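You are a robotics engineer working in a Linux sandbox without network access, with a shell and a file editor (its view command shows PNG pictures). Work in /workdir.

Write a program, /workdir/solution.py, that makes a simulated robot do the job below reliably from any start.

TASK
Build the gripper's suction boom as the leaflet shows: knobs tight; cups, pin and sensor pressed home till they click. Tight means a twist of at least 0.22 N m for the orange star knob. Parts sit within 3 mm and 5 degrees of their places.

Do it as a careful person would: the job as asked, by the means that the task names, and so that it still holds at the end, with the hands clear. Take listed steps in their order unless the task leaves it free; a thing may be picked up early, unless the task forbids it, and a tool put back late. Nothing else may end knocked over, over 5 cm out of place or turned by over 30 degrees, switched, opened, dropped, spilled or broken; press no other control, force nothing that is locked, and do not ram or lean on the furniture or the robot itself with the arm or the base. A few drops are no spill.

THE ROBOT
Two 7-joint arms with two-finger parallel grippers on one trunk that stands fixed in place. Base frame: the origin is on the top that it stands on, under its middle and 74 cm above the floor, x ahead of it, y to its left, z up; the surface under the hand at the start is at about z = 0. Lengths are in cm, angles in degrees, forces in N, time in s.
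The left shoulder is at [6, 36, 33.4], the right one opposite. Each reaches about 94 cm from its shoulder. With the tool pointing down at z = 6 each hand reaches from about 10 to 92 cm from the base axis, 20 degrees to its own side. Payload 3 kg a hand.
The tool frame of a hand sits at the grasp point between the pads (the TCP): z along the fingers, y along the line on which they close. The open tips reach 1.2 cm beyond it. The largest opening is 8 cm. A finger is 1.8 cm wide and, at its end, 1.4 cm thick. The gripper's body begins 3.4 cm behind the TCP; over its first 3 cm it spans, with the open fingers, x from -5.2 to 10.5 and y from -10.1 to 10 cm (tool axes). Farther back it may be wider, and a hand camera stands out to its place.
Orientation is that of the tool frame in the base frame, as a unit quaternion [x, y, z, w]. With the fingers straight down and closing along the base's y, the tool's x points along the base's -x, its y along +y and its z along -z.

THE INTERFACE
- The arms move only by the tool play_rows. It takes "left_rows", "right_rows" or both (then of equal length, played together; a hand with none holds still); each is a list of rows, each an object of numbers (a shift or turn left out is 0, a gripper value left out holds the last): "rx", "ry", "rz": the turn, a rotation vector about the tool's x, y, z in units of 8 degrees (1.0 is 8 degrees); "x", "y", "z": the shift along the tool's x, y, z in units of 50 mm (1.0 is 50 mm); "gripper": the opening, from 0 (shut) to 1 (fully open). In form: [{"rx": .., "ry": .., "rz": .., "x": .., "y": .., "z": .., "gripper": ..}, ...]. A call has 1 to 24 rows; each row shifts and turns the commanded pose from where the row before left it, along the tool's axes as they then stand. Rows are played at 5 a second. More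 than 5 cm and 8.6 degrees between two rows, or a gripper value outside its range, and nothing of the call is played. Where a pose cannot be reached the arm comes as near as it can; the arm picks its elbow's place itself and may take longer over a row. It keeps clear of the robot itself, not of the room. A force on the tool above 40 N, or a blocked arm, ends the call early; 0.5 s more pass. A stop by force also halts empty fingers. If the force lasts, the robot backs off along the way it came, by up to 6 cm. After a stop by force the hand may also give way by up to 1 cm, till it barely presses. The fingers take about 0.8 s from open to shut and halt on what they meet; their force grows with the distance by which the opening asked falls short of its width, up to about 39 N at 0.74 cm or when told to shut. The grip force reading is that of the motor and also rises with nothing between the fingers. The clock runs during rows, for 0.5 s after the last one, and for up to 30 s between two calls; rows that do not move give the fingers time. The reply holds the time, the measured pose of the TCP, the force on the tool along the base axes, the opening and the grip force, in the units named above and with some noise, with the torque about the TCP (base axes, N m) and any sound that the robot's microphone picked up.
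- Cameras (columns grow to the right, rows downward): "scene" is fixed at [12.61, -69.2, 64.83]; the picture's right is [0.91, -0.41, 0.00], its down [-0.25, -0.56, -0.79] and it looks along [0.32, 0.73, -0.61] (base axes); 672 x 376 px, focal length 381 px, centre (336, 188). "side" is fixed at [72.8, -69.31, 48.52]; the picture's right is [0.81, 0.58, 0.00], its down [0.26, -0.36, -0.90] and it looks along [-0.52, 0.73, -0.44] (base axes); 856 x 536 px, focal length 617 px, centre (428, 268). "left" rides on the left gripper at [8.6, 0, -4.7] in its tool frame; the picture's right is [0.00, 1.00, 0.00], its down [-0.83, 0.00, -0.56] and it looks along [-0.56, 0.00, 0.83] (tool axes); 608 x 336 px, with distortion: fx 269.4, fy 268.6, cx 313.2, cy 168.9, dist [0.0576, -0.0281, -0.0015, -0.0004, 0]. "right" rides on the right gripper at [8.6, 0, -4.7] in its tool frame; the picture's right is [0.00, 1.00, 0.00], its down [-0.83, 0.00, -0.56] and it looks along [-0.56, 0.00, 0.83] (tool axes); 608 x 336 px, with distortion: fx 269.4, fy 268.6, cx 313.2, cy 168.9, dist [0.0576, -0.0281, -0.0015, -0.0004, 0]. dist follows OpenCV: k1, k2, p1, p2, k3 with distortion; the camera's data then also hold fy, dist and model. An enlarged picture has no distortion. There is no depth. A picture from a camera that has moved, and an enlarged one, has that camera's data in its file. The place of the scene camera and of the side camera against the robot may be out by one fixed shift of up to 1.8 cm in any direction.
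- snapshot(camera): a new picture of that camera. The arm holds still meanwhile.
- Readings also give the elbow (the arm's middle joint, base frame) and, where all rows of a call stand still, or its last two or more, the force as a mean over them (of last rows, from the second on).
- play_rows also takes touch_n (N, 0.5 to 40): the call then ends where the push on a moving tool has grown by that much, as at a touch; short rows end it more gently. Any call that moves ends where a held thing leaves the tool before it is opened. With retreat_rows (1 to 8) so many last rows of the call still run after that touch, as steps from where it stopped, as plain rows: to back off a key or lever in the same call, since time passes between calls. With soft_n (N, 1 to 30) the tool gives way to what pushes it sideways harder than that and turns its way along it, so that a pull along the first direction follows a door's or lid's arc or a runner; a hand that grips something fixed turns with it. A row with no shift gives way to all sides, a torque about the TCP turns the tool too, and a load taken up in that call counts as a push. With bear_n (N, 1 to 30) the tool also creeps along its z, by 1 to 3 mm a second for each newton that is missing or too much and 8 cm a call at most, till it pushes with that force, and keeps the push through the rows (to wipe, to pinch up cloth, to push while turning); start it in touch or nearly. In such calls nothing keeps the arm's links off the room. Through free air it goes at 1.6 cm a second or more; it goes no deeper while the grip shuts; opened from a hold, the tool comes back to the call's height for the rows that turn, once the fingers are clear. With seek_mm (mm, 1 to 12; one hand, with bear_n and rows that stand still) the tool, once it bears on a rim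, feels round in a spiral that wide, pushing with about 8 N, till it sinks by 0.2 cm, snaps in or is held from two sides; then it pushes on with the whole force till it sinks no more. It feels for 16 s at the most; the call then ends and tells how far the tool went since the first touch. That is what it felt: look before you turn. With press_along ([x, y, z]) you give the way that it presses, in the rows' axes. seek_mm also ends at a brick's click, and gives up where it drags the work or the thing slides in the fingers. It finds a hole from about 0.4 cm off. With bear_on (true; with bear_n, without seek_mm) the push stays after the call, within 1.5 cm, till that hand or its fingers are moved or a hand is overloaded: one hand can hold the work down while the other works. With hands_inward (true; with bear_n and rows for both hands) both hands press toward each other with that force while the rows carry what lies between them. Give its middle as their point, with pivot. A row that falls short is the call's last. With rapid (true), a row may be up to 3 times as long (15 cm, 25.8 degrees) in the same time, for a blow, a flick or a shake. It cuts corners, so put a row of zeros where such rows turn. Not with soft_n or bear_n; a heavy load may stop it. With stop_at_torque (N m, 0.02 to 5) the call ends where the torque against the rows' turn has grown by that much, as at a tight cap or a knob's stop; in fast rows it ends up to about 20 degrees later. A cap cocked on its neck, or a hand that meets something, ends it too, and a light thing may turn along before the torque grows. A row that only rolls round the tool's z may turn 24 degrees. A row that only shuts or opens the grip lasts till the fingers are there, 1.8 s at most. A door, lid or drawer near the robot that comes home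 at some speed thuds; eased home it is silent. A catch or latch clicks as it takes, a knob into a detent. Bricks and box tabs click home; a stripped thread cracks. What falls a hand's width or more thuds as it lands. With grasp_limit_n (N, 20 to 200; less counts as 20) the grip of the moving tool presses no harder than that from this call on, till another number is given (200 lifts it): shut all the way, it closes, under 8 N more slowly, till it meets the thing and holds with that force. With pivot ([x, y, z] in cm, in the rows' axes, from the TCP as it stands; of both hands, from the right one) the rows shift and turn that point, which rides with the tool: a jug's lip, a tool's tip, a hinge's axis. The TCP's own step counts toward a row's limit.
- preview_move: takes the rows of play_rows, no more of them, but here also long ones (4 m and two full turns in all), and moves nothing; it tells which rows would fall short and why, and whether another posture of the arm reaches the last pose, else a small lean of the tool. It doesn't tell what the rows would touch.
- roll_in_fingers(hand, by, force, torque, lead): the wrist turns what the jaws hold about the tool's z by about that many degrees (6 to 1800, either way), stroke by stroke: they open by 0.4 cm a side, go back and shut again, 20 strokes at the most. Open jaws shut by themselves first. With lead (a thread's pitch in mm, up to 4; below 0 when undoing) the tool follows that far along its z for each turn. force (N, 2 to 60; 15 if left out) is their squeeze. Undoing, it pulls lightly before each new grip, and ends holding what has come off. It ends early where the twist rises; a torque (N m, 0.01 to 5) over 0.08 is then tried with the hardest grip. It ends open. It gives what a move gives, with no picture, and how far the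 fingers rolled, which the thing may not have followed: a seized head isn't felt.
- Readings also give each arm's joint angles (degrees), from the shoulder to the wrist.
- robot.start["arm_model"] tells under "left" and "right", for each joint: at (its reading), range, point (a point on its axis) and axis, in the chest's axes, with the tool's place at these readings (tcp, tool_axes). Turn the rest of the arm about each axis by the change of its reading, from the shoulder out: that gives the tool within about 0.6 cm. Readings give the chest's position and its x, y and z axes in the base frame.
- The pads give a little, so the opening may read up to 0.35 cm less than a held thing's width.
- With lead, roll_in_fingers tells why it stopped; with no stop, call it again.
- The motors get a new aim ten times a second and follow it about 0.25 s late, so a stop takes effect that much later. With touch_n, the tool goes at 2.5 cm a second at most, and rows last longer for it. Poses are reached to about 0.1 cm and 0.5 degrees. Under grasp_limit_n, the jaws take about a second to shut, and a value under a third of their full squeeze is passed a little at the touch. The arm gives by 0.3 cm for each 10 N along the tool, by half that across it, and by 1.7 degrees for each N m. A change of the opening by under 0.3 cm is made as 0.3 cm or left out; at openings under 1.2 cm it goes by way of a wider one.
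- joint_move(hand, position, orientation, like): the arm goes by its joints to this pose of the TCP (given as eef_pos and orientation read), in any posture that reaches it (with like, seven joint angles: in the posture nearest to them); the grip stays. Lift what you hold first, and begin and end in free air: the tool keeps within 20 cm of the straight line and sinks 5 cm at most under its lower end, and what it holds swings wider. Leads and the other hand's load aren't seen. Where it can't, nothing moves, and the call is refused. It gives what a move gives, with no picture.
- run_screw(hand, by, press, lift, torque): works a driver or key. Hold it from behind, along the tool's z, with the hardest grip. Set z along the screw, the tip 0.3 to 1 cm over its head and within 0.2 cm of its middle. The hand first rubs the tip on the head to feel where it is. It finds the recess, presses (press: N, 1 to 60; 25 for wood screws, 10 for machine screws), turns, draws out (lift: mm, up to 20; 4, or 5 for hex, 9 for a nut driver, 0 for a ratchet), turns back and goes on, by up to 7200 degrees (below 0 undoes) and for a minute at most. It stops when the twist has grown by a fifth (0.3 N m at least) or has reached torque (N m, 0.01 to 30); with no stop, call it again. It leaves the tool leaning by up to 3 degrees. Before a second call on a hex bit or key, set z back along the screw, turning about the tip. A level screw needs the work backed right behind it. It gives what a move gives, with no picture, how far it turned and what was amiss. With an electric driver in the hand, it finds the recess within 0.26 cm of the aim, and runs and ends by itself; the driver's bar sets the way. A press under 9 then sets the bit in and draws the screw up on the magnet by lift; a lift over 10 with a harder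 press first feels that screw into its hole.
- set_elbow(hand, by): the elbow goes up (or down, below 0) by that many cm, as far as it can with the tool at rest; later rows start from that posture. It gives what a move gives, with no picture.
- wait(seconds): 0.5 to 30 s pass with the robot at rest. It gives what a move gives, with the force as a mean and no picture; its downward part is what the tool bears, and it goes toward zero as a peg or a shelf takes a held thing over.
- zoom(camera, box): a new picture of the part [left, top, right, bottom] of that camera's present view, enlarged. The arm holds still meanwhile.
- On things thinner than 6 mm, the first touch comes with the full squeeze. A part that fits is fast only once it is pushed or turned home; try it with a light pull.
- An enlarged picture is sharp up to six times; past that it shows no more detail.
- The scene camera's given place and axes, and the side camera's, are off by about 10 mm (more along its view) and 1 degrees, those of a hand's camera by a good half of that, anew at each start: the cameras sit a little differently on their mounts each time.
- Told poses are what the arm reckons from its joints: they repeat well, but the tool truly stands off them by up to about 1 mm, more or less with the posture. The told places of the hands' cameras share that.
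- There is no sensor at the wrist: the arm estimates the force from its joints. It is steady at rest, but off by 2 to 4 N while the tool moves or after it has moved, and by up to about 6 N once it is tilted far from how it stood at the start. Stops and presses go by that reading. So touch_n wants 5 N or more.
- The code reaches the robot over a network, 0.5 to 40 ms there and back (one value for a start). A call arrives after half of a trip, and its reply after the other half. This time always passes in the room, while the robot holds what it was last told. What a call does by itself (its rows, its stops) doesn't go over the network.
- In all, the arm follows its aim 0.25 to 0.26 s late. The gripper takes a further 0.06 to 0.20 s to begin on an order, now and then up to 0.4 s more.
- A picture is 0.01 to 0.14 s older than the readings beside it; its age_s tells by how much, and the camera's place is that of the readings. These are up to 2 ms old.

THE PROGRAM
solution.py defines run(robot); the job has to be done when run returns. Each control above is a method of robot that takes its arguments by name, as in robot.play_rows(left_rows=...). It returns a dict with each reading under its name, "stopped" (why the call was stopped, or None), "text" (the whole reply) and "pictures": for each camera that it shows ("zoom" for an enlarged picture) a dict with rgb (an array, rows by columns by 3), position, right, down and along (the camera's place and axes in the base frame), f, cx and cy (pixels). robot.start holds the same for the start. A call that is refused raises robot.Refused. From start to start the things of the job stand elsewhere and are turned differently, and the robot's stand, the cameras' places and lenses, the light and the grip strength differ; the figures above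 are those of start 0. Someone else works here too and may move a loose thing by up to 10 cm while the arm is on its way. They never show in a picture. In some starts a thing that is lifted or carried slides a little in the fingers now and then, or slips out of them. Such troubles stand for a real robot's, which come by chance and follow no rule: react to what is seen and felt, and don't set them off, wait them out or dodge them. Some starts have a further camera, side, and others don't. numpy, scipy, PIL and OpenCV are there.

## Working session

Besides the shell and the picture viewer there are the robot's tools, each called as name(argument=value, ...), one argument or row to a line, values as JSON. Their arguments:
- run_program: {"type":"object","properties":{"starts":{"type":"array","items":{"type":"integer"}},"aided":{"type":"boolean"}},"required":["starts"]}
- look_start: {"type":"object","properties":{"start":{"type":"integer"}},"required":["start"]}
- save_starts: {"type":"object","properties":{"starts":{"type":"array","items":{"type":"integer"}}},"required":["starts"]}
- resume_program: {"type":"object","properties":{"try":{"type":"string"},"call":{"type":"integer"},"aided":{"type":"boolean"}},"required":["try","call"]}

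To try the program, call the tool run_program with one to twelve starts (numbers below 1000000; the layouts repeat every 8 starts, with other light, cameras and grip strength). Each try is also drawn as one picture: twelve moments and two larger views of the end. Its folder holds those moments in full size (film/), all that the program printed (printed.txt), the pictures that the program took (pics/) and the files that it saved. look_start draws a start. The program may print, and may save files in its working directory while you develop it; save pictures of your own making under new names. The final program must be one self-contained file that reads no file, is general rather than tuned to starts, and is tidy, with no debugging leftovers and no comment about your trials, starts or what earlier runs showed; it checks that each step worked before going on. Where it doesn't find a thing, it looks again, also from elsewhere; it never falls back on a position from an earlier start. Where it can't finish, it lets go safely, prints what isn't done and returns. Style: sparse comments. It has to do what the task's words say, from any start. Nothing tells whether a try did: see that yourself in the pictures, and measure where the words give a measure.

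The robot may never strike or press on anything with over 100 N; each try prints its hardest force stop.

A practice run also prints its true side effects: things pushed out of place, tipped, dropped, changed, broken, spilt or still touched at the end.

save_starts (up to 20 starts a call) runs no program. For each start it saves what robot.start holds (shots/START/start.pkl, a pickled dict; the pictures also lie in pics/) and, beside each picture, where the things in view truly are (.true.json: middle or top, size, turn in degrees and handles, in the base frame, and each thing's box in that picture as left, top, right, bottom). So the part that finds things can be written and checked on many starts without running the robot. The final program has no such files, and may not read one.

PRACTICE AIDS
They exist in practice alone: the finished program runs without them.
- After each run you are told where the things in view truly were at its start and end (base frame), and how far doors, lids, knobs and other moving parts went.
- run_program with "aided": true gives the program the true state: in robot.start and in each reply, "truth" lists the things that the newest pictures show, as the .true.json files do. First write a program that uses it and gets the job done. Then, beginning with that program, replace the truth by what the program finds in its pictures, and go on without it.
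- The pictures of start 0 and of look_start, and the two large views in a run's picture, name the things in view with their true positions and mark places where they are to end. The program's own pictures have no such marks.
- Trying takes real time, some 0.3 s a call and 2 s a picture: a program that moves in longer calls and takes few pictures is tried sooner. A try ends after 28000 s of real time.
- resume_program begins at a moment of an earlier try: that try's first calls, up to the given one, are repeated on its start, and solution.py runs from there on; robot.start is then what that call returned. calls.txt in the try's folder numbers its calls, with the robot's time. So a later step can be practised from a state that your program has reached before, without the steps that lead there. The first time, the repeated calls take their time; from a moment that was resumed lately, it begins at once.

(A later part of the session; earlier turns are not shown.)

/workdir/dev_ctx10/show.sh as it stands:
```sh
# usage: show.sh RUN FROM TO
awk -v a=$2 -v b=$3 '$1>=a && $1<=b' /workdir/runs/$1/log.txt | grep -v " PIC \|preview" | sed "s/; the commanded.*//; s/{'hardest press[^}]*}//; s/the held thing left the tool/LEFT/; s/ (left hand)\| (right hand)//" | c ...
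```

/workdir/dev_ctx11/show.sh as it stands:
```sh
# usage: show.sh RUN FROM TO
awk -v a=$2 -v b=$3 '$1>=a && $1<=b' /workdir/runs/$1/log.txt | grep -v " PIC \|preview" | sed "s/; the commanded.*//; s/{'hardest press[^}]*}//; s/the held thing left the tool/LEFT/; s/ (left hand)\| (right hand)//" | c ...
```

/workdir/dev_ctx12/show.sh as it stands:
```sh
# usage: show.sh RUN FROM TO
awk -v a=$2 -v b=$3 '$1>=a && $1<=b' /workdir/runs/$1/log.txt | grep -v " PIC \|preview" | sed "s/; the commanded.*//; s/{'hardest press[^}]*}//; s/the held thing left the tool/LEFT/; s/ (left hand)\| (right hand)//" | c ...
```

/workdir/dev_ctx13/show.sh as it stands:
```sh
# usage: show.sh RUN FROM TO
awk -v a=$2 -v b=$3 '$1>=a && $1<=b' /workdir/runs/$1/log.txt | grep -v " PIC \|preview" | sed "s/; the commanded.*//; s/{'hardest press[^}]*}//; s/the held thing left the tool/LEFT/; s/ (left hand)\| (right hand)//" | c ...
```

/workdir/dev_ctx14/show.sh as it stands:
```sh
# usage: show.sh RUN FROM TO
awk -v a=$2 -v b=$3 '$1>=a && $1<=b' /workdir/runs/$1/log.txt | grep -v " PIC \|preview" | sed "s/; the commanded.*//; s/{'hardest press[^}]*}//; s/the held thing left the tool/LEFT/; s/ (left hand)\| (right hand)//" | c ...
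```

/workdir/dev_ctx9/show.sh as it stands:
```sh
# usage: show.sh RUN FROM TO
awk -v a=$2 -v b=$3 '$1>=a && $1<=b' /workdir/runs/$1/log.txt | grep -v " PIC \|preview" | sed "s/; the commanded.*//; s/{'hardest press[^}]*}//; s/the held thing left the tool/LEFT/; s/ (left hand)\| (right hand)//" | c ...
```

View /workdir/runs/053_start98/film.png

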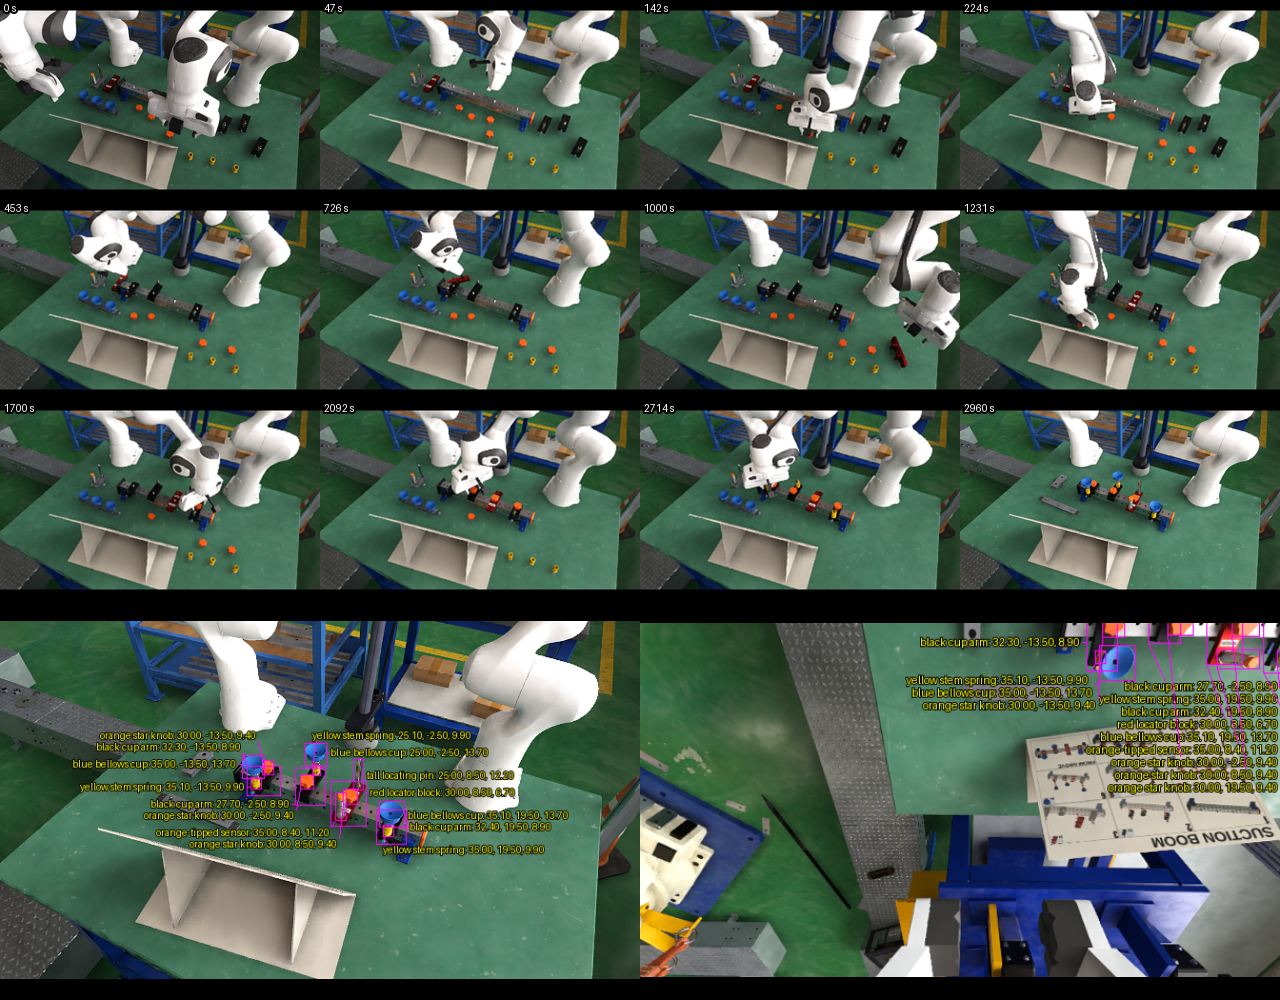

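```bash
cd /workdir && ls dev | head -100 && wc -l dev/p*.py && sh dev/show.sh 053_start103 250 265 260
```

```text
base.py
build.sh
cal0.py
cal1.py
dbg.py
ed.py
ev.sh
k0.py
lg.sh
m1.py
m2.py
mont.py
p1_geom.py
p2_vision.py
p3_motion.py
p4_world.py
p5_plan.py
p6_job.py
rect.py
release.sh
release_ctx11.py
show.sh
sim.py
t1.py
t10.py
t11.py
t12.py
t13.py
t14.py
t15.py
t16.py
t17.py
t18.py
t19.py
t2.py
t20.py
t21.py
t22.py
t23.py
t24.py
t25.py
t26.py
t27.py
t28.py
t29.py
t3.py
t30.py
t31.py
t32.py
t33.py
t34.py
t35.py
t36.py
t37.py
t38.py
t4.py
t40.py
t41.py
t42.py
t43.py
t44.py
t45.py
t46.py
t47.py
t48.py
t5.py
t6.py
t7.py
t8.py
t9.py
t_common.py
unused.py
x1.py
x10.py
x11.py
x12.py
x13.py
x14.py
x15.py
x16.py
x2.py
x3.py
x4.py
x5.py
x6.py
x7.py
x8.py
x9.py
   348 dev/p1_geom.py
   310 dev/p2_vision.py
   309 dev/p3_motion.py
   342 dev/p4_world.py
   527 dev/p5_plan.py
   777 dev/p6_job.py
  2613 total
250 294    l 0 JM [55.63, 48.98, 8.45] yaw -32 lean 22 F [1.2, 0.4, -1.2] Tz 0.05 op 4.72 0.1 E [24 41 60] sw -4 q3 6  
250 294 SWING 6 [-53.  24.  37. 142.  26.   4. -77.] [ -15.   20.    4.  137.   63.   14. -105.]
251 295    l 3  [55.46, 49.21, 8.21] yaw -30 lean 25 F [0.7, -0.4, -1.1] Tz 0.12 op 4.72 0.0 E [24 42 60] sw -3 q3 9  
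252 295 LAST [0.08 0.14] [ 0.33  1.   17.7 ]
253 296    l 1  [55.48, 49.22, 8.1] yaw -30 lean 25 F [0.9, -0.6, -1.5] Tz 0.09 op 4.72 0.0 E [24 42 60] sw -3 q3 9  
254 299    l 12 {'touch_n': 8} [55.48, 49.23, 2.09] yaw -30 lean 25 F [-0.3, -0.8, -0.2] Tz 0.23 op 4.72 0.1 E [28 44 56] sw -2 q3 12  
255 300    l 2  [55.48, 49.24, 2.11] yaw -30 lean 25 F [-0.4, -0.9, -0.2] Tz 0.23 op 4.72 0.1 E [28 44 56] sw -2 q3 12  
256 302    l 3 {'grasp_limit_n': 200} [55.47, 49.28, 2.11] yaw -30 lean 25 F [0.0, -0.7, -0.6] Tz 0.24 op 3.32 30.8 E [28 44 56] sw -3 q3 12  
257 302 NOTE knob [ 0.09 -0.05  0.  ] [ 0.26  1.   12.9 ]
258 304    l 5  [55.51, 49.3, 3.61] yaw -30 lean 25 F [-0.4, -0.4, -2.4] Tz 0.11 op 3.32 31.3 E [27 43 57] sw -3 q3 11  
259 305    l 4  [55.48, 49.25, 8.13] yaw -30 lean 25 F [0.5, -0.6, -1.1] Tz 0.06 op 3.32 31.2 E [24 42 60] sw -4 q3 9  
261 309    l 20  [54.35, 49.04, 5.34] yaw 0 lean 45 F [1.3, -0.7, -1.0] Tz -0.01 op 3.32 31.1 E [34 34 50] sw -18 q3 -25 stopped in row 20: the arm was blocked {'the left forearm leant on something, up to 16 N': ''}
262 311    l 4 {'touch_n': 12} [54.46, 49.11, 5.7] yaw -3 lean 34 F [0.0, -0.2, -1.0] Tz -0.16 op 3.32 30.8 E [32 35 53] sw -16 q3 -24  
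262 311 TROUBLE the left hand was stopped: stopped in row 20: the arm was blocked
263 312    l 3  [54.45, 49.11, 5.69] yaw -3 lean 34 F [0.1, -0.2, -1.0] Tz -0.16 op 3.32 31.1 E [32 35 53] sw -16 q3 -24  
264 314    l 10 {'touch_n': 12} [54.42, 49.11, 7.23] yaw -3 lean 34 F [-0.9, -0.2, -1.0] Tz -0.15 op 3.32 31.1 E [31 35 54] sw -15 q3 -25  
265 315    l 3  [54.42, 49.12, 7.21] yaw -3 lean 34 F [-0.9, -0.2, -1.1] Tz -0.15 op 3.32 31.0 E [31 35 54] sw -15 q3 -25  
```

```bash
cd /workdir && sh dev/show.sh 053_start102 100 110 260; grep -n -i "leant\|blocked" runs/053_start*/log.txt | cut -c1-400
```

```text
100 147    r 5  [34.07, -3.36, 4.33] yaw -4 lean 24 F [1.0, -0.7, -2.9] Tz -0.46 op 3.24 44.1 E [ 21 -23  59] sw 0 q3 5  
101 148    r 4  [34.08, -3.43, 8.78] yaw -4 lean 24 F [1.6, -2.1, -1.8] Tz -0.5 op 3.24 44.6 E [ 18 -25  62] sw 0 q3 5  
103 150    r 9  [42.01, -14.95, 5.81] yaw 30 lean 24 F [-1.0, -0.1, -0.4] Tz -0.14 op 3.24 43.8 E [ 22 -26  60] sw 1 q3 -4  
104 150 HOLD knob [0.33 0.96 8.1 ] [ 0.01 -0.01 -1.36] [ -1.01 -25.75   0.  ] [0.48 0.97 8.1 ]
104 150 SLID
105 152    r 4 {'touch_n': 10} [42.49, -14.65, 4.79] yaw 30 lean 49 F [-0.2, -1.6, 1.8] Tz -0.38 op 3.24 43.7 E [ 28 -22  54] sw 2 q3 -3  
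106 155    r 13 {'touch_n': 6.0} [42.48, -14.7, 4.05] yaw 30 lean 49 F [0.7, -0.6, 0.7] Tz -0.17 op 3.24 43.7 E [ 28 -22  53] sw 2 q3 -3  {'the right wrist leant on something, up to 7 N': ''}
107 156    r 3  [42.48, -14.7, 4.04] yaw 30 lean 49 F [0.8, -0.6, 1.0] Tz -0.17 op 4.56 0.0 E [ 28 -22  53] sw 2 q3 -3  
108 158    r 6  [42.5, -14.71, 9.01] yaw 30 lean 49 F [2.4, -1.7, 0.0] Tz -0.75 op 4.56 0.0 E [ 26 -24  56] sw 2 q3 -3  
runs/053_start102/log.txt:104:106 155    r 13 {'touch_n': 6.0} [42.48, -14.7, 4.05] yaw 30 lean 49 F [0.7, -0.6, 0.7] Tz -0.17 op 3.24 43.7 E [ 28 -22  53] sw 2 q3 -3  {'the right wrist leant on something, up to 7 N': ''}
runs/053_start103/log.txt:209:261 309    l 20  [54.35, 49.04, 5.34] yaw 0 lean 45 F [1.3, -0.7, -1.0] Tz -0.01 op 3.32 31.1 E [34 34 50] sw -18 q3 -25 stopped in row 20 (left hand): the arm was blocked {'the left forearm leant on something, up to 16 N': ''}
runs/053_start103/log.txt:211:262 311 TROUBLE the left hand was stopped: stopped in row 20 (left hand): the arm was blocked; the commanded pose is now the measured one
```

```bash
cd /workdir && cat dev/p1_geom.py
```

```text
"""Builds the suction boom: arms and block on the studs, then knobs, springs, cups, sensor and pin.

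Lengths are in cm and angles in degrees. Poses are 4 x 4 matrices in the base frame.
"""
import heapq
import math
from collections import Counter, namedtuple
from contextlib import suppress
from functools import cached_property, lru_cache
from itertools import islice, product, repeat

import cv2
import numpy as np
from scipy.optimize import least_squares
from scipy.spatial import ConvexHull
from scipy.spatial.transform import Rotation


class Trouble(Exception):
    """A step did not work out."""


class Stuck(Trouble):
    """No way was found to get at a part."""


class OutOfReach(Trouble):
    """The arm could not follow a move in the posture that it had."""


# ---------------------------------------------------------------- poses

def frame(x=0.0, y=0.0, z=0.0, yaw=0.0, pitch=0.0):
    a, b = math.radians(yaw), math.radians(pitch)
    ca, sa, cb, sb = math.cos(a), math.sin(a), math.cos(b), math.sin(b)
    return np.array([[ca * cb, -sa, ca * sb, x], [sa * cb, ca, sa * sb, y], [-sb, 0, cb, z], [0, 0, 0, 1.0]])


def pose_of(position, axes):
    pose = np.eye(4)
    pose[:3, :3], pose[:3, 3] = axes, position
    return pose


def twist(delta):
    """The pose of a shift and a rotation vector."""
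    return pose_of(delta[:3], Rotation.from_rotvec(delta[3:], degrees=True).as_matrix())


def inverse(pose):
    return pose_of(-pose[:3, :3].T @ pose[:3, 3], pose[:3, :3].T)


def carried(pose, points):
    return np.asarray(points, float) @ pose[:3, :3].T + pose[:3, 3]


def shifted(pose, x=0.0, y=0.0, z=0.0):
    return frame(x, y, z) @ pose


def turn_between(a, b):
    return Rotation.from_matrix(a[:3, :3].T @ b[:3, :3]).as_rotvec(degrees=True)


def gap(a, b):
    return float(np.linalg.norm(a[:3, 3] - b[:3, 3]))


def levelled(tool):
    """The upright frame at the tool whose y lies along the closing line."""
    return frame(*tool[:3, 3], math.degrees(math.atan2(-tool[0, 1], tool[1, 1])))


def lean(pose):
    """Angle between the pose's z axis and the vertical line."""
    return math.degrees(math.acos(min(1.0, abs(pose[2, 2]))))


def angle(a, b):
    return math.degrees(math.acos(np.clip(np.dot(a, b), -1, 1)))


def wrap(degrees):
    return (degrees + 180) % 360 - 180


DOWN = frame(pitch=180)
UP = np.array([0, 0, 1.0])


# ---------------------------------------------------------------- shapes

# An upright prism with half sides hu and hv, grown by a radius that runs from r0 to r1.
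Piece = namedtuple('Piece', 'u v z0 z1 hu hv r0 r1 lobes colour')


def box(u0, u1, v0, v1, z0, z1, colour=None):
    return Piece((u0 + u1) / 2, (v0 + v1) / 2, z0, z1, (u1 - u0) / 2, (v1 - v0) / 2, 0, 0, 0, colour)


def rod(r0, r1, z0, z1, colour=None, u=0, v=0, lobes=0):
    return Piece(u, v, z0, z1, 0, 0, r0, r1, lobes, colour)


def hole(radius, z, u=0, v=0):
    return rod(radius, radius, z, z, None, u, v)


def saddle(u0, u1, colour):
    return (box(u0, u1, -1.8, 1.8, 1.8, 3.0, colour), box(-2.8, -2.1, -1.8, 1.8, 0, 1.8, colour),
            box(2.1, 2.8, -1.8, 1.8, 0, 1.8, colour), hole(0.52, 3.0))


PITCH = 2.75
HOLES = [k * PITCH for k in range(-8, 9) if k % 4 != 2]
STUDS = [6 * PITCH, 2 * PITCH, -2 * PITCH, -6 * PITCH]
SHAPES = {
    'boom': (box(-2, 2, -23.5, 23.5, 3, 7, 'grey'), box(-2, 2, 23.5, 24.3, 3, 7, 'orange'),
             box(-3.4, 3.4, -24.5, -23.5, 1.6, 8.4, 'black'),
             *(box(-3, 3, v - 1.6, v + 1.6, 0, 5.3, 'blue') for v in (-21, 21)),
             *(box(-5, 5, v - 1.3, v + 1.3, 0, 0.8, 'blue') for v in (-21, 21)),
             *(rod(0.4, 0.4, 7, 9, v=v) for v in STUDS), *(hole(0.35, 7, v=v) for v in HOLES)),
    'leaflet': (box(0, 0.4, -21, 21, 0, 30, 'grey'),),
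    'plate': (box(0, 19.7, -21, 21, 0, 0.3),),
    'ribs': (box(5, 18.4, -12.8, 12.8, 0.3, 7), box(9, 16, -12.8, 12.8, 7, 14)),
    'rack': (box(-5, 5, -1.6, 1.6, 0, 1.6, 'grey'), box(-1.1, 1.1, -3.8, 3.8, 0, 0.4, 'grey')),
    'strip': (box(-1.5, 1.5, -5, 5, 0, 0.8),),
    'arm': (*saddle(-2.8, 6.55, 'black'), rod(0.6, 0.6, 3, 6.25, u=5), rod(0.38, 0.28, 6.25, 7.25, 'yellow', u=5),
            box(6.55, 7.33, -0.45, 0.45, 2.0, 2.8)),
    'block': (*saddle(-6.4, 6.4, 'red'), hole(0.6, 3.0, u=-5), hole(0.75, 3.0, u=5),
              box(-3.45, -2.35, -1.15, 1.15, 3.0, 3.0, 'grey'), box(2.35, 3.45, -1.4, 1.4, 3.0, 3.0, 'grey')),
    'knob': (rod(0.89, 0.89, 0.06, 1.18, 'orange'), rod(1.56, 1.56, 1.18, 2.35, 'orange', lobes=0.14), hole(0.4, 0.06)),
    'spring': (rod(1.0, 1.0, 0.04, 3.26, 'yellow'), hole(0.65, 0.04), hole(0.65, 3.26)),
    'cup': (rod(1.11, 1.11, 0.05, 1.5, 'steel'), rod(1.1, 2.08, 1.5, 2.1, 'blue'), rod(2.08, 2.08, 2.1, 2.31, 'blue'),
            rod(2.08, 1.42, 2.31, 2.75, 'blue'), rod(1.42, 1.42, 2.75, 2.94, 'blue'), rod(1.42, 2.5, 2.94, 4.06, 'blue')),
    'pin': (rod(0.5, 0.5, 0, 1.1), rod(1.0, 1.0, 1.1, 1.58), rod(0.7, 0.7, 1.58, 8.8), rod(0.7, 0.3, 8.8, 10.1)),
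    # The flanks of the lying pin mirror the table, so it looks thinner than it is.
    'lying pin': (rod(0.42, 0.42, 0, 1.1, 'steel'), rod(0.95, 0.95, 1.1, 1.58, 'steel'), rod(0.54, 0.54, 1.58, 8.6, 'steel'),
                  rod(0.54, 0.1, 8.6, 10.1, 'steel')),
    'sensor': (rod(0.63, 0.63, 0, 1.1), rod(1.08, 1.08, 1.1, 1.64), rod(0.9, 0.9, 1.64, 7.03, 'steel'),
               rod(0.85, 0.85, 7.03, 8.0, 'orange')),
    'base': (rod(10, 9, 0, 6), rod(8, 8, 6, 20), rod(8, 13, 20, 26), rod(13, 13, 26, 42)),
    'pole': (rod(6, 6, 0, 70),),
    'fence': (box(-40, 45, 0, 0.1, 0, 90),),
}
# How much narrower a soft part may get in the grip.
SQUASH = {'cup': 1.8}

FINGER = (box(-0.9, 0.9, 0, 1.4, -1.0, 1.2), box(-1.0, 1.0, 0.8, 2.1, -1.9, -1.0), box(-1.05, 1.05, 1.0, 2.6, -3.4, -1.9))
BODY = (box(-1.6, 1.6, -10.2, 10.2, -5, -3.4), box(-2.1, 2.1, -10.4, 10.4, -7.5, -5),
        box(-3.2, 3.2, -10.4, 10.4, -10.5, -7.5), box(-5.9, -3.6, -1.6, 1.6, -9, -4.5),
        box(7, 11.2, -2.2, 2.2, -8.6, -4.5), box(9, 10.7, -2.2, 2.2, -4.5, -3.5),
        box(2, 7.3, -1, 1, -10, -6.5), rod(5.5, 5.5, -26, -10.5))
WRIST_HOUSING = (rod(7, 11, -6, -2), rod(11, 11, -2, 5))
FOREARM_TUBE = (rod(7.5, 7.5, 0, 30),)


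def radius_at(piece, z, u, v):
    share = np.clip((z - piece.z0) / max(piece.z1 - piece.z0, 1e-6), 0, 1)
    radius = piece.r0 + (piece.r1 - piece.r0) * share
    return radius + piece.lobes * np.cos(6 * np.arctan2(v, u)) if piece.lobes else radius


def outside(a, b):
    return np.hypot(np.maximum(a, 0), np.maximum(b, 0)) + np.minimum(np.maximum(a, b), 0)


def piece_distance(piece, points):
    u, v, z = points[..., 0] - piece.u, points[..., 1] - piece.v, points[..., 2]
    flat = outside(np.abs(u) - piece.hu, np.abs(v) - piece.hv) - radius_at(piece, z, u, v)
    return outside(flat, np.maximum(piece.z0 - z, z - piece.z1))


def rim(piece, z, spacing):
    """Points round the piece at height z, and the outline's direction at each."""
    if piece.hu:
        corners = np.array([[1, 1], [-1, 1], [-1, -1], [1, -1], [1, 1]]) * (piece.hu, piece.hv)
        flat, along = [], []
        for a, b in zip(corners, corners[1:]):
            count = math.ceil(np.linalg.norm(b - a) / spacing)
            flat.append(a + np.outer(np.arange(count) + 0.5, b - a) / count)
            along.append(np.tile(b - a, (count, 1)))
        flat, along = np.vstack(flat), np.vstack(along)
    else:
        angles = np.linspace(0, 2 * np.pi, max(8, math.ceil(7 * max(piece.r0, piece.r1) / spacing)), endpoint=False)
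        flat = np.c_[np.cos(angles), np.sin(angles)]
        flat = flat * np.reshape(radius_at(piece, z, *flat.T), (-1, 1))
        along = np.roll(flat, -1, 0) - np.roll(flat, 1, 0)
    level = np.zeros(len(flat))
    return np.c_[flat + (piece.u, piece.v), level + z], np.c_[along, level]


@lru_cache(None)
def skin(piece, spacing):
    """Points all over the piece's surface."""
    reach = max(piece.r0, piece.r1)
    us, vs, zs = (np.linspace(-half, half, math.ceil(2 * half / spacing) + 1)
                  for half in (piece.hu + reach, piece.hv + reach, (piece.z1 - piece.z0) / 2))
    face = np.stack(np.meshgrid(us + piece.u, vs + piece.v, (piece.z0, piece.z1)), -1).reshape(-1, 3)
    walls = [rim(piece, z + (piece.z0 + piece.z1) / 2, spacing)[0] for z in zs]
    return np.vstack([face[piece_distance(piece, face) < 1e-6], *walls])


@lru_cache(None)
def surface(pieces, spacing):
    return np.vstack([skin(piece, spacing) for piece in pieces])


@lru_cache(None)
def bounds(pieces):
    points = surface(pieces, 1.0)
    return points.min(0) - 0.1, points.max(0) + 0.1


def solid_distance(pieces, points):
    return np.min([piece_distance(piece, points) for piece in pieces if piece.z1 > piece.z0], 0)


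class Thing:
    def __init__(self, kind, pose, pieces=None, marks=None):
        self.kind, self.pose, self.marks = kind, pose, marks
        self.pieces = pieces or SHAPES[kind]

    def at(self, pose):
        return Thing(self.kind, pose, self.pieces, self.marks)

    def moved(self, motion):
        return self.at(motion @ self.pose)

    def points(self, spacing=0.6):
        return carried(self.pose, surface(self.pieces, spacing))

    def middle(self):
        return carried(self.pose, surface(self.pieces, 0.6).mean(0))


# How a part can come to lie: its turn about u and about v, and how many turns of the wrist would stand it up again.
RESTS = {'arm': ((0, 0, 0), (90, 0, 1), (-90, 0, 1)), 'block': ((0, 0, 0), (90, 0, 1), (-90, 0, 1), (180, 0, 2)),
         'knob': ((0, 0, 0), (58, 0, 1), (90, 0, 2), (180, 0, 3)), 'spring': ((0, 0, 0), (0, 90, 1)),
         'cup': ((0, 0, 0), (0, 66, 1), (0, 180, 2)), 'pin': ((0, 92.5, 1),), 'sensor': ((0, 92.1, 1),)}


def grounded(thing):
    """The thing shifted so that it lies on the table with its middle over the origin."""
    return thing.at(shifted(thing.pose, *-thing.middle()[:2], -thing.points(0.3)[:, 2].min()))


@lru_cache(None)
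def rests(kind):
    return [grounded(Thing(kind, twist((0, 0, 0, u, v, 0)), SHAPES.get('lying ' + kind))) for u, v, _ in RESTS[kind]]


def upright(thing):
    return thing.pose[2, 2] > 0.999


def heading_of(pose):
    """The direction in which a part points: that of its axis where it lies, else that of its u."""
    x, y = pose[:2, 2 if lean(pose) > 33 else 0]
    return math.degrees(math.atan2(y, x))


def tipped(thing, turn):
    """The thing turned about its middle by a rotation vector whose x lies along its heading."""
    middle = frame(*thing.middle(), heading_of(thing.pose))
    return thing.moved(middle @ twist(np.r_[0, 0, 0, turn]) @ inverse(middle))


def nearest_rest(thing):
    """The angle by which the thing is off its nearest way of lying, that one's turns to stand, and the thing lying so."""
    up = thing.pose[2, :3] * (1, 1, np.sign(thing.pose[2, 2]) if thing.kind == 'spring' else 1)

    def off(rest):
        rest_up = rest.pose[2, :3]
        return angle(up, rest_up) if thing.kind in ('arm', 'block') else abs(angle(up, UP) - angle(rest_up, UP))

    rest, (_, _, turns) = min(zip(rests(thing.kind), RESTS[thing.kind]), key=lambda pair: off(pair[0]))
    return off(rest), turns, rest.moved(frame(*thing.middle()[:2], 0, heading_of(thing.pose) - heading_of(rest.pose)))


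def fingers(tool, opening):
    return [Thing('finger', tool @ frame(yaw=yaw) @ frame(0, opening / 2), FINGER) for yaw in (0, 180)]


def distance(things, points, cap=3.0):
    """Signed distance from each point to the nearest of the things, up to cap."""
    flat = points.reshape(-1, 3)
    result = np.full(len(flat), cap)
    for thing in things:
        low, high = bounds(thing.pieces)
        local = carried(inverse(thing.pose), flat)
        near = np.flatnonzero(((local > low - cap) & (local < high + cap)).all(1))
        if len(near):
            result[near] = np.minimum(result[near], solid_distance(thing.pieces, local[near]))
    return result.reshape(points.shape[:-1])


def extent(things):
    return max(np.ptp(bounds(thing.pieces), axis=0).max() for thing in things)


FAR = 2.5


@lru_cache(None)
def field(pieces):
    """A grid of distances round the pieces: its corner, step and values, and the corners of the pieces' hull."""
    low, high = bounds(pieces)
    step = float(np.prod(high - low + 2 * FAR) / 1.5e6) ** (1 / 3)
    axes = [np.arange(a - FAR, b + FAR + step, step, dtype=np.float32) for a, b in zip(low, high)]
    slabs = (np.stack(np.meshgrid(x, *axes[1:], indexing='ij'), -1)[0] for x in axes[0])
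    values = np.array([np.minimum(solid_distance(pieces, slab), FAR).astype(np.float16) for slab in slabs])
    points = surface(pieces, 1.5)
    return low - FAR, step, values, points[ConvexHull(points).vertices]


class Obstacles:
    """Points on the things that a hand and its load have to keep clear of."""

    def __init__(self, things):
        self.things = things
        cloud = np.vstack([thing.points(0.5 if extent([thing]) < 25 or thing.kind == 'boom' else 1.2) for thing in things])
        self.cloud = np.ascontiguousarray(cloud[np.argsort(cloud[:, 1])].T, np.float32)

    def spare(self, pieces, poses, table=FAR):
        """The least distance between the pieces at any of the poses and the things, or the table if it is that near."""
        corner, step, values, hull = field(pieces)
        poses = np.asarray(poses, np.float32)
        hull = (hull @ poses[:, :3, :3].transpose(0, 2, 1) + poses[:, None, :3, 3]).reshape(-1, 3)
        low, high = hull.min(0) - FAR, hull.max(0) + FAR
        near = self.cloud[:, slice(*np.searchsorted(self.cloud[1], (low[1], high[1])))]
        near = near[:, (near[0] > low[0]) & (near[0] < high[0]) & (near[2] > low[2]) & (near[2] < high[2])]
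        local = poses[:, :3, :3].transpose(0, 2, 1) @ (near - poses[:, :3, 3:])
        cells = ((local - np.float32(corner[:, None])) / np.float32(step) + 0.5).astype(np.int32)
        cells = np.ravel_multi_index(cells.transpose(1, 0, 2), values.shape, mode='clip')
        return float(values.take(cells).min(initial=low[2] + FAR if low[2] + FAR < table else FAR))

    def beside(self, part, poses):
        """The least distance between the things and a part that moves on the table."""
        return self.spare(part.pieces, poses, -1)

    def room(self, poses, opening):
        """The least distance that the hand has to spare at these poses, less a margin."""
        poses = np.asarray(poses)
        tips = np.vstack([poses @ finger.pose for finger in fingers(np.eye(4), opening)])
        least = self.spare(FINGER, tips, 0.2) - 0.15
        return least if least < 0 else min(least, self.spare(BODY, poses) - 0.45)
```

```bash
cd /workdir && cat dev/p3_motion.py; ls runs/053_start103 | head -30; ls runs/053_start103/film
```

```text
# ---------------------------------------------------------------- one arm

FULL_OPENING, SHUT = 8.0, 0.3
CAMERA_TILT = 34.0
WRIST, WRIST_OFFSET, UPPER_ARM, FOREARM = 20.7, 8.8, 32.7, 39.3
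SHOULDER_BULGE = (0, -4, 0)


def axes_of(data):
    u, _, v = np.linalg.svd(np.c_[data['right'], data['down'], data['along']])
    return u @ v


def between(a, b, step, swing=8.0):
    """Poses on the straight way from a to b, without a."""
    turn = turn_between(a, b)
    count = max(1, math.ceil(gap(a, b) / step - 1e-6), math.ceil(np.linalg.norm(turn) / swing - 1e-6))
    return [pose_of(a[:3, 3] + share * (b[:3, 3] - a[:3, 3]), (a @ twist(np.r_[0, 0, 0, share * turn]))[:3, :3])
            for share in np.arange(1, count + 1) / count]


def through(poses, step, swing=8.0):
    return [pose for a, b in zip(poses, poses[1:]) for pose in between(a, b, step, swing)]


class Hand:
    def __init__(self, robot, side):
        self.robot, self.side = robot, side
        self.outward = 1 if side == 'left' else -1
        self.reply = robot.start
        self.model = {name: np.array(robot.start['arm_model'][side][name], float)
                      for name in ('at', 'range', 'point', 'axis', 'tcp', 'tool_axes')}
        self.chest = frame(*robot.start['chest position'])
        shoulders = {name: carried(self.chest, robot.start['arm_model'][name]['point'][0]) for name in ('left', 'right')}
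        self.shoulder = shoulders.pop(side).tolist()
        self.neighbour = (shoulders.popitem()[1] + SHOULDER_BULGE).tolist()
        self.lens = robot.start['pictures'][side]
        self.told_mount = inverse(self.pose) @ pose_of(self.lens['position'], axes_of(self.lens))
        self.mount = self.told_mount
        self.commanded = self.pose
        self.load = self.origin = self.look = self.held_width = None
        self.sounds, self.bumped, self.elbow_limit = [], False, math.inf

    def reading(self, name):
        return self.reply[f'{self.side}_{name}']

    @property
    def pose(self):
        return pose_of(self.reading('eef_pos'), Rotation.from_quat(self.reading('orientation')).as_matrix())

    @property
    def opening(self):
        return self.reading('opening')

    @property
    def joints(self):
        return np.array(self.reading('joint angles'), float)

    @property
    def aim(self):
        """The commanded pose; the load moves with it."""
        return self.commanded

    @aim.setter
    def aim(self, pose):
        if self.load:
            self.load.pose = pose @ inverse(self.commanded) @ self.load.pose
        self.commanded = pose

    def rows(self, poses):
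        """Rows to the poses, in the steps of 0.01 cm and 0.01 degrees that the robot takes, and the pose where they end."""
        rows, end = [], self.aim
        for pose in poses:
            step = np.r_[carried(inverse(end), pose[:3, 3]), turn_between(end, pose)].round(2)
            rows.append(dict(zip(('x', 'y', 'z', 'rx', 'ry', 'rz'), (step / (5, 5, 5, 8, 8, 8)).tolist())))
            end = end @ twist(step)
        return rows, end

    def play(self, poses, opening=None, rest=1, **options):
        """Plays the poses as rows and tells whether they ran to their end."""
        if self.outward > 0 and gap(self.aim, poses[-1]) > 2 and self.elbow_clear(self.joints, poses, margin=0)[1] < len(poses):
            log('ELBOW GUARD')
            return False
        poses = through([self.aim, *poses, *[poses[-1]] * rest], 4.8, 8.4)
        for first in range(0, len(poses), 24):
            rows, end = self.rows(poses[first:first + 24])
            if opening is not None and first == 0:
                rows[0]['gripper'] = min(1.0, opening / FULL_OPENING)
            self.reply = self.robot.play_rows(**{self.side + '_rows': rows}, **options)
            self.sounds += self.reply.get('heard', '').replace(',', ' ').split()
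            pose = self.pose
            if self.reply['stopped'] or 'out of reach' in self.reply['text']:
                self.aim = pose
                return False
            self.aim = end
        return True

    def go(self, poses, step=3.0, **options):
        """Moves through free air, by feel after a bump, and backs off where it cannot go on."""
        way = [self.aim, *through([self.aim, *poses], step)]
        if self.play(way[1:], **options, **({'touch_n': 15} if self.bumped else {})):
            error = np.r_[carried(inverse(self.aim), self.pose[:3, 3]), turn_between(self.aim, self.pose)]
            self.aim, self.bumped = self.aim @ twist(0.3 * error), False
            return
        why = self.reply['stopped']
        if 'left the tool' not in (why or ''):
            reached = np.argmin([gap(pose, self.aim) + np.linalg.norm(turn_between(pose, self.aim)) / 3 for pose in way])
            back = [self.aim, *way[max(0, reached - (3 if why else 8)):max(1, reached)][::-1]]
            self.bumped = bool(why)
            self.play(through(back, 0.3 if why else step), **({'touch_n': 12} if why else {}))
        raise Trouble(f'the {self.side} hand was stopped: {why}') if why else OutOfReach(f'the {self.side} hand fell short')

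    def feel(self, pose, step, force=6.0):
        """Moves toward the pose and tells whether the hand met something."""
        return not self.play(between(self.aim, pose, step), rest=0, touch_n=force)

    def grip(self, opening, **options):
        self.play([self.aim], opening, rest=2, **options)

    def holds(self):
        return bool(self.load) and self.opening > max(SHUT, self.held_width - SQUASH.get(self.load.kind, 0) - 0.9)

    def linkage(self, joints):
        """The tool's pose at these joint angles, a point on each joint's axis, and how each joint moves the tool."""
        model, pose, points, axes = self.model, self.chest, [], []
        turns = Rotation.from_rotvec(model['axis'] * (joints - model['at'])[:, None], degrees=True).as_matrix()
        for point, axis, turn in zip(model['point'], model['axis'], turns):
            points.append(carried(pose, point))
            axes.append(pose[:3, :3] @ axis)
            pose = pose @ pose_of(point - turn @ point, turn)
        tool = pose @ pose_of(model['tcp'], model['tool_axes'].T)
        return tool, np.array(points), np.c_[np.cross(axes, tool[:3, 3] - points) / 100, axes].T

    def posture(self, joints, pose):
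        """The joint angles that the arm comes to on going to the pose, which it does by the least turns."""
        low, high = self.model['range'].T
        for _ in range(3):
            tool, _, effect = self.linkage(joints)
            error = np.r_[(pose - tool)[:3, 3] / 100, tool[:3, :3] @ np.radians(turn_between(tool, pose))]
            for _ in range(2):
                change = np.degrees(effect.T @ np.linalg.solve(effect @ effect.T + 1e-4 * np.eye(6), error))
                effect = effect * np.where(change > 0, joints < high, joints > low)
            joints = np.clip(joints + change, low, high)
        return joints

    def elbow_clear(self, joints, poses, slack=13, margin=2):
        """For how many of the poses the elbow would stay within slack of the arm's upright plane, and off the fence."""
        limit = max(self.elbow_limit - margin, self.linkage(joints)[1][3, 1] + 0.1)
        strays = []
        for pose in poses:
            joints = self.posture(joints, pose)
            shoulder, elbow, wrist = self.linkage(joints)[1][[0, 3, 4]]
            if elbow[1] > limit:
                break
            across = np.cross(UP, wrist - shoulder)
            strays.append(max(abs((elbow - shoulder) @ across) / np.linalg.norm(across), abs(joints[2]) / 3.2) > slack)
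        return [*strays, True].index(True), len(strays)

    def take_posture(self, joints, pose):
        """Moves by the joints, unless the hand may be in touch with something."""
        if self.reply.get('stopped'):
            return
        self.reply = self.robot.joint_move(hand=self.side, position=pose[:3, 3].tolist(), like=joints.tolist(),
                                           orientation=Rotation.from_matrix(pose[:3, :3]).as_quat().tolist())
        if self.reply['stopped']:
            self.aim, self.bumped = self.pose, True
            raise Trouble(f'the {self.side} arm was stopped')
        self.aim = pose

    def swing_elbow(self, poses):
        """Swings the elbow, with the tool at rest, to where it best stays clear on the way through the poses."""
        start = self.posture(self.joints, self.aim)
        limit, ways = max(self.elbow_limit - 2, self.reading('elbow')[1] + 0.5), [[start]]
        for sign in (-1, 1):
            way, direction = [start], sign * np.linalg.svd(self.linkage(start)[2])[2][-1]
            for _ in range(16):
                idle = np.linalg.svd(self.linkage(way[-1])[2])[2][-1]
                direction = idle * np.sign(idle @ direction)
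                joints = self.posture(way[-1] + 12 * direction, self.aim)
                tool, points, _ = self.linkage(joints)
                if gap(tool, self.aim) > 0.05 or points[3, 1] > limit or abs(joints[2]) > max(50, abs(start[2])):
                    break
                way = [*way, joints]
                ways.append(way)
        way = max(ways, key=lambda way: sum(self.elbow_clear(way[-1], poses)) - abs(way[-1][2]) / 8 - len(way) / 4)
        with suppress(self.robot.Refused):
            for joints in way[1:]:
                self.take_posture(joints, self.aim)
        log('SWING', len(way) - 1, start.round(), way[-1].round())

    def journey(self, poses, opening):
        """Moves through the poses, and swings the elbow back on the way where it would stray."""
        poses = through([self.aim, *poses], 3.0 if self.load else 4.0)
        while poses:
            if self.elbow_clear(self.joints, poses)[0] < len(poses):
                self.swing_elbow(poses)
            straight, safe = self.elbow_clear(self.joints, poses)
            count = straight or min(safe, 3)
            if not count:
                raise OutOfReach(f'the {self.side} elbow has no room')
            self.go(poses[:count], 4.5, opening=opening, rest=2)
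            poses = poses[count:]

    def reaches(self, poses):
        picks = np.unique(np.linspace(0, len(poses) - 1, 24).round().astype(int))
        try:
            reply = self.robot.preview_move(**{self.side + '_rows': self.rows([poses[k] for k in picks])[0]})
        except self.robot.Refused:
            return False
        return 'fall short' not in reply['text']

    def bearing(self, pose):
        """The pose's heading from the shoulder, and the tool's roll against that heading."""
        (xx, yx, _, x), (xy, yy, _, y) = pose[:2].tolist()
        heading = math.degrees(math.atan2(y - self.shoulder[1], x - self.shoulder[0]))
        middle = -45 * self.outward
        return heading, middle + wrap(math.degrees(math.atan2(-xy - yx, yy - xx)) - heading - middle)

    def polar(self, pose):
        """Radius, heading and height about the shoulder, and the tool's roll and lean against that heading."""
        heading, roll = self.bearing(pose)
        up = frame(yaw=-heading)[:3, :3] @ -pose[:3, 2]
        swing = np.array([-up[1], up[0]]) * math.degrees(math.acos(np.clip(up[2], -1, 1))) / (math.hypot(*up[:2]) + 1e-12)
        return np.array([math.dist(pose[:2, 3], self.shoulder[:2]), heading, pose[2, 3], roll, *swing])

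    def from_polar(self, radius, heading, z, roll=0.0, swing_x=0.0, swing_y=0.0):
        return frame(*self.shoulder[:2], z, heading) @ twist([radius, 0, 0, swing_x, swing_y, 0]) @ frame(yaw=roll) @ DOWN

    def arc(self, a, b):
        """Poses from a to b that keep off the shoulder and inside the range of the last joint."""
        start, end = self.polar(a), self.polar(b)
        change = np.abs(end - start)
        count = math.ceil(max(gap(a, b) / 5, (change[1] + change[3] + change[4:].sum()) / 15, 1))
        return [self.from_polar(*(start + (end - start) * k / count)) for k in range(1, count)] + [b]

    def wrist(self, pose):
        (dx, x), (dy, y), (dz, z) = pose[:3, 2:].tolist()
        heading = math.atan2(y - self.shoulder[1], x - self.shoulder[0])
        cos, sin = math.cos(heading), math.sin(heading)
        outward = dx * cos + dy * sin
        offset = WRIST_OFFSET / (math.hypot(dz, outward) + 1e-9)
        return x - WRIST * dx + offset * dz * cos, y - WRIST * dy + offset * dz * sin, z - WRIST * dz - offset * outward

    def forearm(self, wrist):
        """The frame at the wrist whose z points to the elbow, as that stands over the arm."""
        x, y, z = (a - b for a, b in zip(wrist, self.shoulder))
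        span = math.hypot(x, y, z)
        bend = math.acos(min(1.0, (FOREARM ** 2 + span ** 2 - UPPER_ARM ** 2) / (2 * FOREARM * span)))
        return frame(*wrist, math.degrees(math.atan2(y, x)), math.degrees(bend - math.asin(z / span)) - 90)

    def room(self, around, poses, opening):
        """The least distance that the hand, its wrist and the forearm have to spare at these poses."""
        least = around.room(poses, opening)
        if least > 0:
            wrists = [self.wrist(pose) for pose in poses if lean(pose) > 20 or math.dist(pose[:3, 3], self.shoulder) > 58]
            if wrists:
                least = min(least, around.spare(WRIST_HOUSING, [frame(*wrist) for wrist in wrists]) - 0.5)
            if far := [self.forearm(wrist) for wrist in wrists if wrist[0] > 45 and wrist[2] < 36]:
                least = min(least, around.spare(FOREARM_TUBE, far) - 0.5)
        return least

    def room_with_load(self, around, poses, opening):
        least, load = self.room(around, poses, opening), self.load
        return min(least, around.spare(load.pieces, np.array(poses) @ inverse(self.aim) @ load.pose)) if load else least

    def strain(self, pose):
        """How awkward the pose is for the arm; infinite where it is out of the question."""
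        heading, roll = self.bearing(pose)
        wrist = self.wrist(pose)
        span = math.dist(wrist, self.shoulder)
        roll = abs(roll + 45 * self.outward)
        apart = math.dist(wrist, self.neighbour)
        if not 21.5 < span < 71 or roll > 160 or abs(heading) > 110 or apart < 18.5:
            return math.inf
        if self.outward > 0 and wrist[1] + FOREARM * self.forearm(wrist)[1, 2] > self.elbow_limit - 2:
            return math.inf
        return (max(0, 24 - span) * 0.5 + max(0, span - 58) * 0.15 + max(0, roll - 115) * 0.06 + roll * 0.002
                + max(0, -heading * self.outward - 70) * 0.1 + max(0, 23 - apart) * 0.8 + max(0, 15 - wrist[2]) * 0.5)

    def eased(self, pose):
        """The pose, taken farther from the shoulder where it would fold the arm up."""
        place = self.polar(pose)
        while place[0] < 40 and self.strain(self.from_polar(*place)) > 1.2:
            place[0] += 2
        return self.from_polar(*place)

    def picture(self, things=None, border=1.0):
        """A picture of the things, enlarged, or of the whole view."""
        size = np.array(self.lens['rgb'].shape[1::-1], float)
        middle, half = size / 2, size / 2
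        if things:
            local = carried(inverse(self.pose @ self.mount), np.vstack([thing.points(1.0) for thing in things]))
            depth = np.maximum(local[:, 2:], 3.0)
            pixels = local[:, :2] / depth * self.lens['f'] + (self.lens['cx'], self.lens['cy'])
            pad = border * self.lens['f'] / np.median(depth)
            low, high = np.clip([pixels.min(0) - pad, pixels.max(0) + pad], 0, size)
            half = size / 2 * np.clip(((high - low) / size).max(), 0.2, 1)
            middle = np.clip((low + high) / 2, half, size - half)
        reply = self.robot.zoom(camera=self.side, box=np.r_[middle - half, middle + half].round().astype(int).tolist())
        data = reply['pictures']['zoom']
        tool = pose_of(self.reading('eef_pos'), axes_of(data) @ self.told_mount[:3, :3].T)
        return Picture(data, self, tool, self.opening)

    def viewing(self, point, span, yaw, tilt=-CAMERA_TILT):
        """The tool pose from which the camera looks at the point."""
        pose = frame(yaw=yaw, pitch=-tilt) @ DOWN
        return shifted(pose, *(np.asarray(point) - carried(pose @ self.mount, (0, 0, span))))

calls.txt
film
film.png
log.txt
p0005.pkl
p0008.pkl
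p0011.pkl
p0014.pkl
p0019.pkl
p0022.pkl
p0025.pkl
p0028.pkl
p0031.pkl
p0034.pkl
p0037.pkl
p0040.pkl
p0091.pkl
p0098.pkl
p0102.pkl
p0110.pkl
p0113.pkl
p0116.pkl
p0119.pkl
p0122.pkl
p0125.pkl
p0129.pkl
p0133.pkl
p0134.pkl
p0138.pkl
p0143.pkl
00_0s.png
01_52s.png
02_122s.png
03_249s.png
04_396s.png
05_607s.png
06_834s.png
07_1044s.png
08_1290s.png
09_1768s.png
10_2174s.png
11_2648s.png
```

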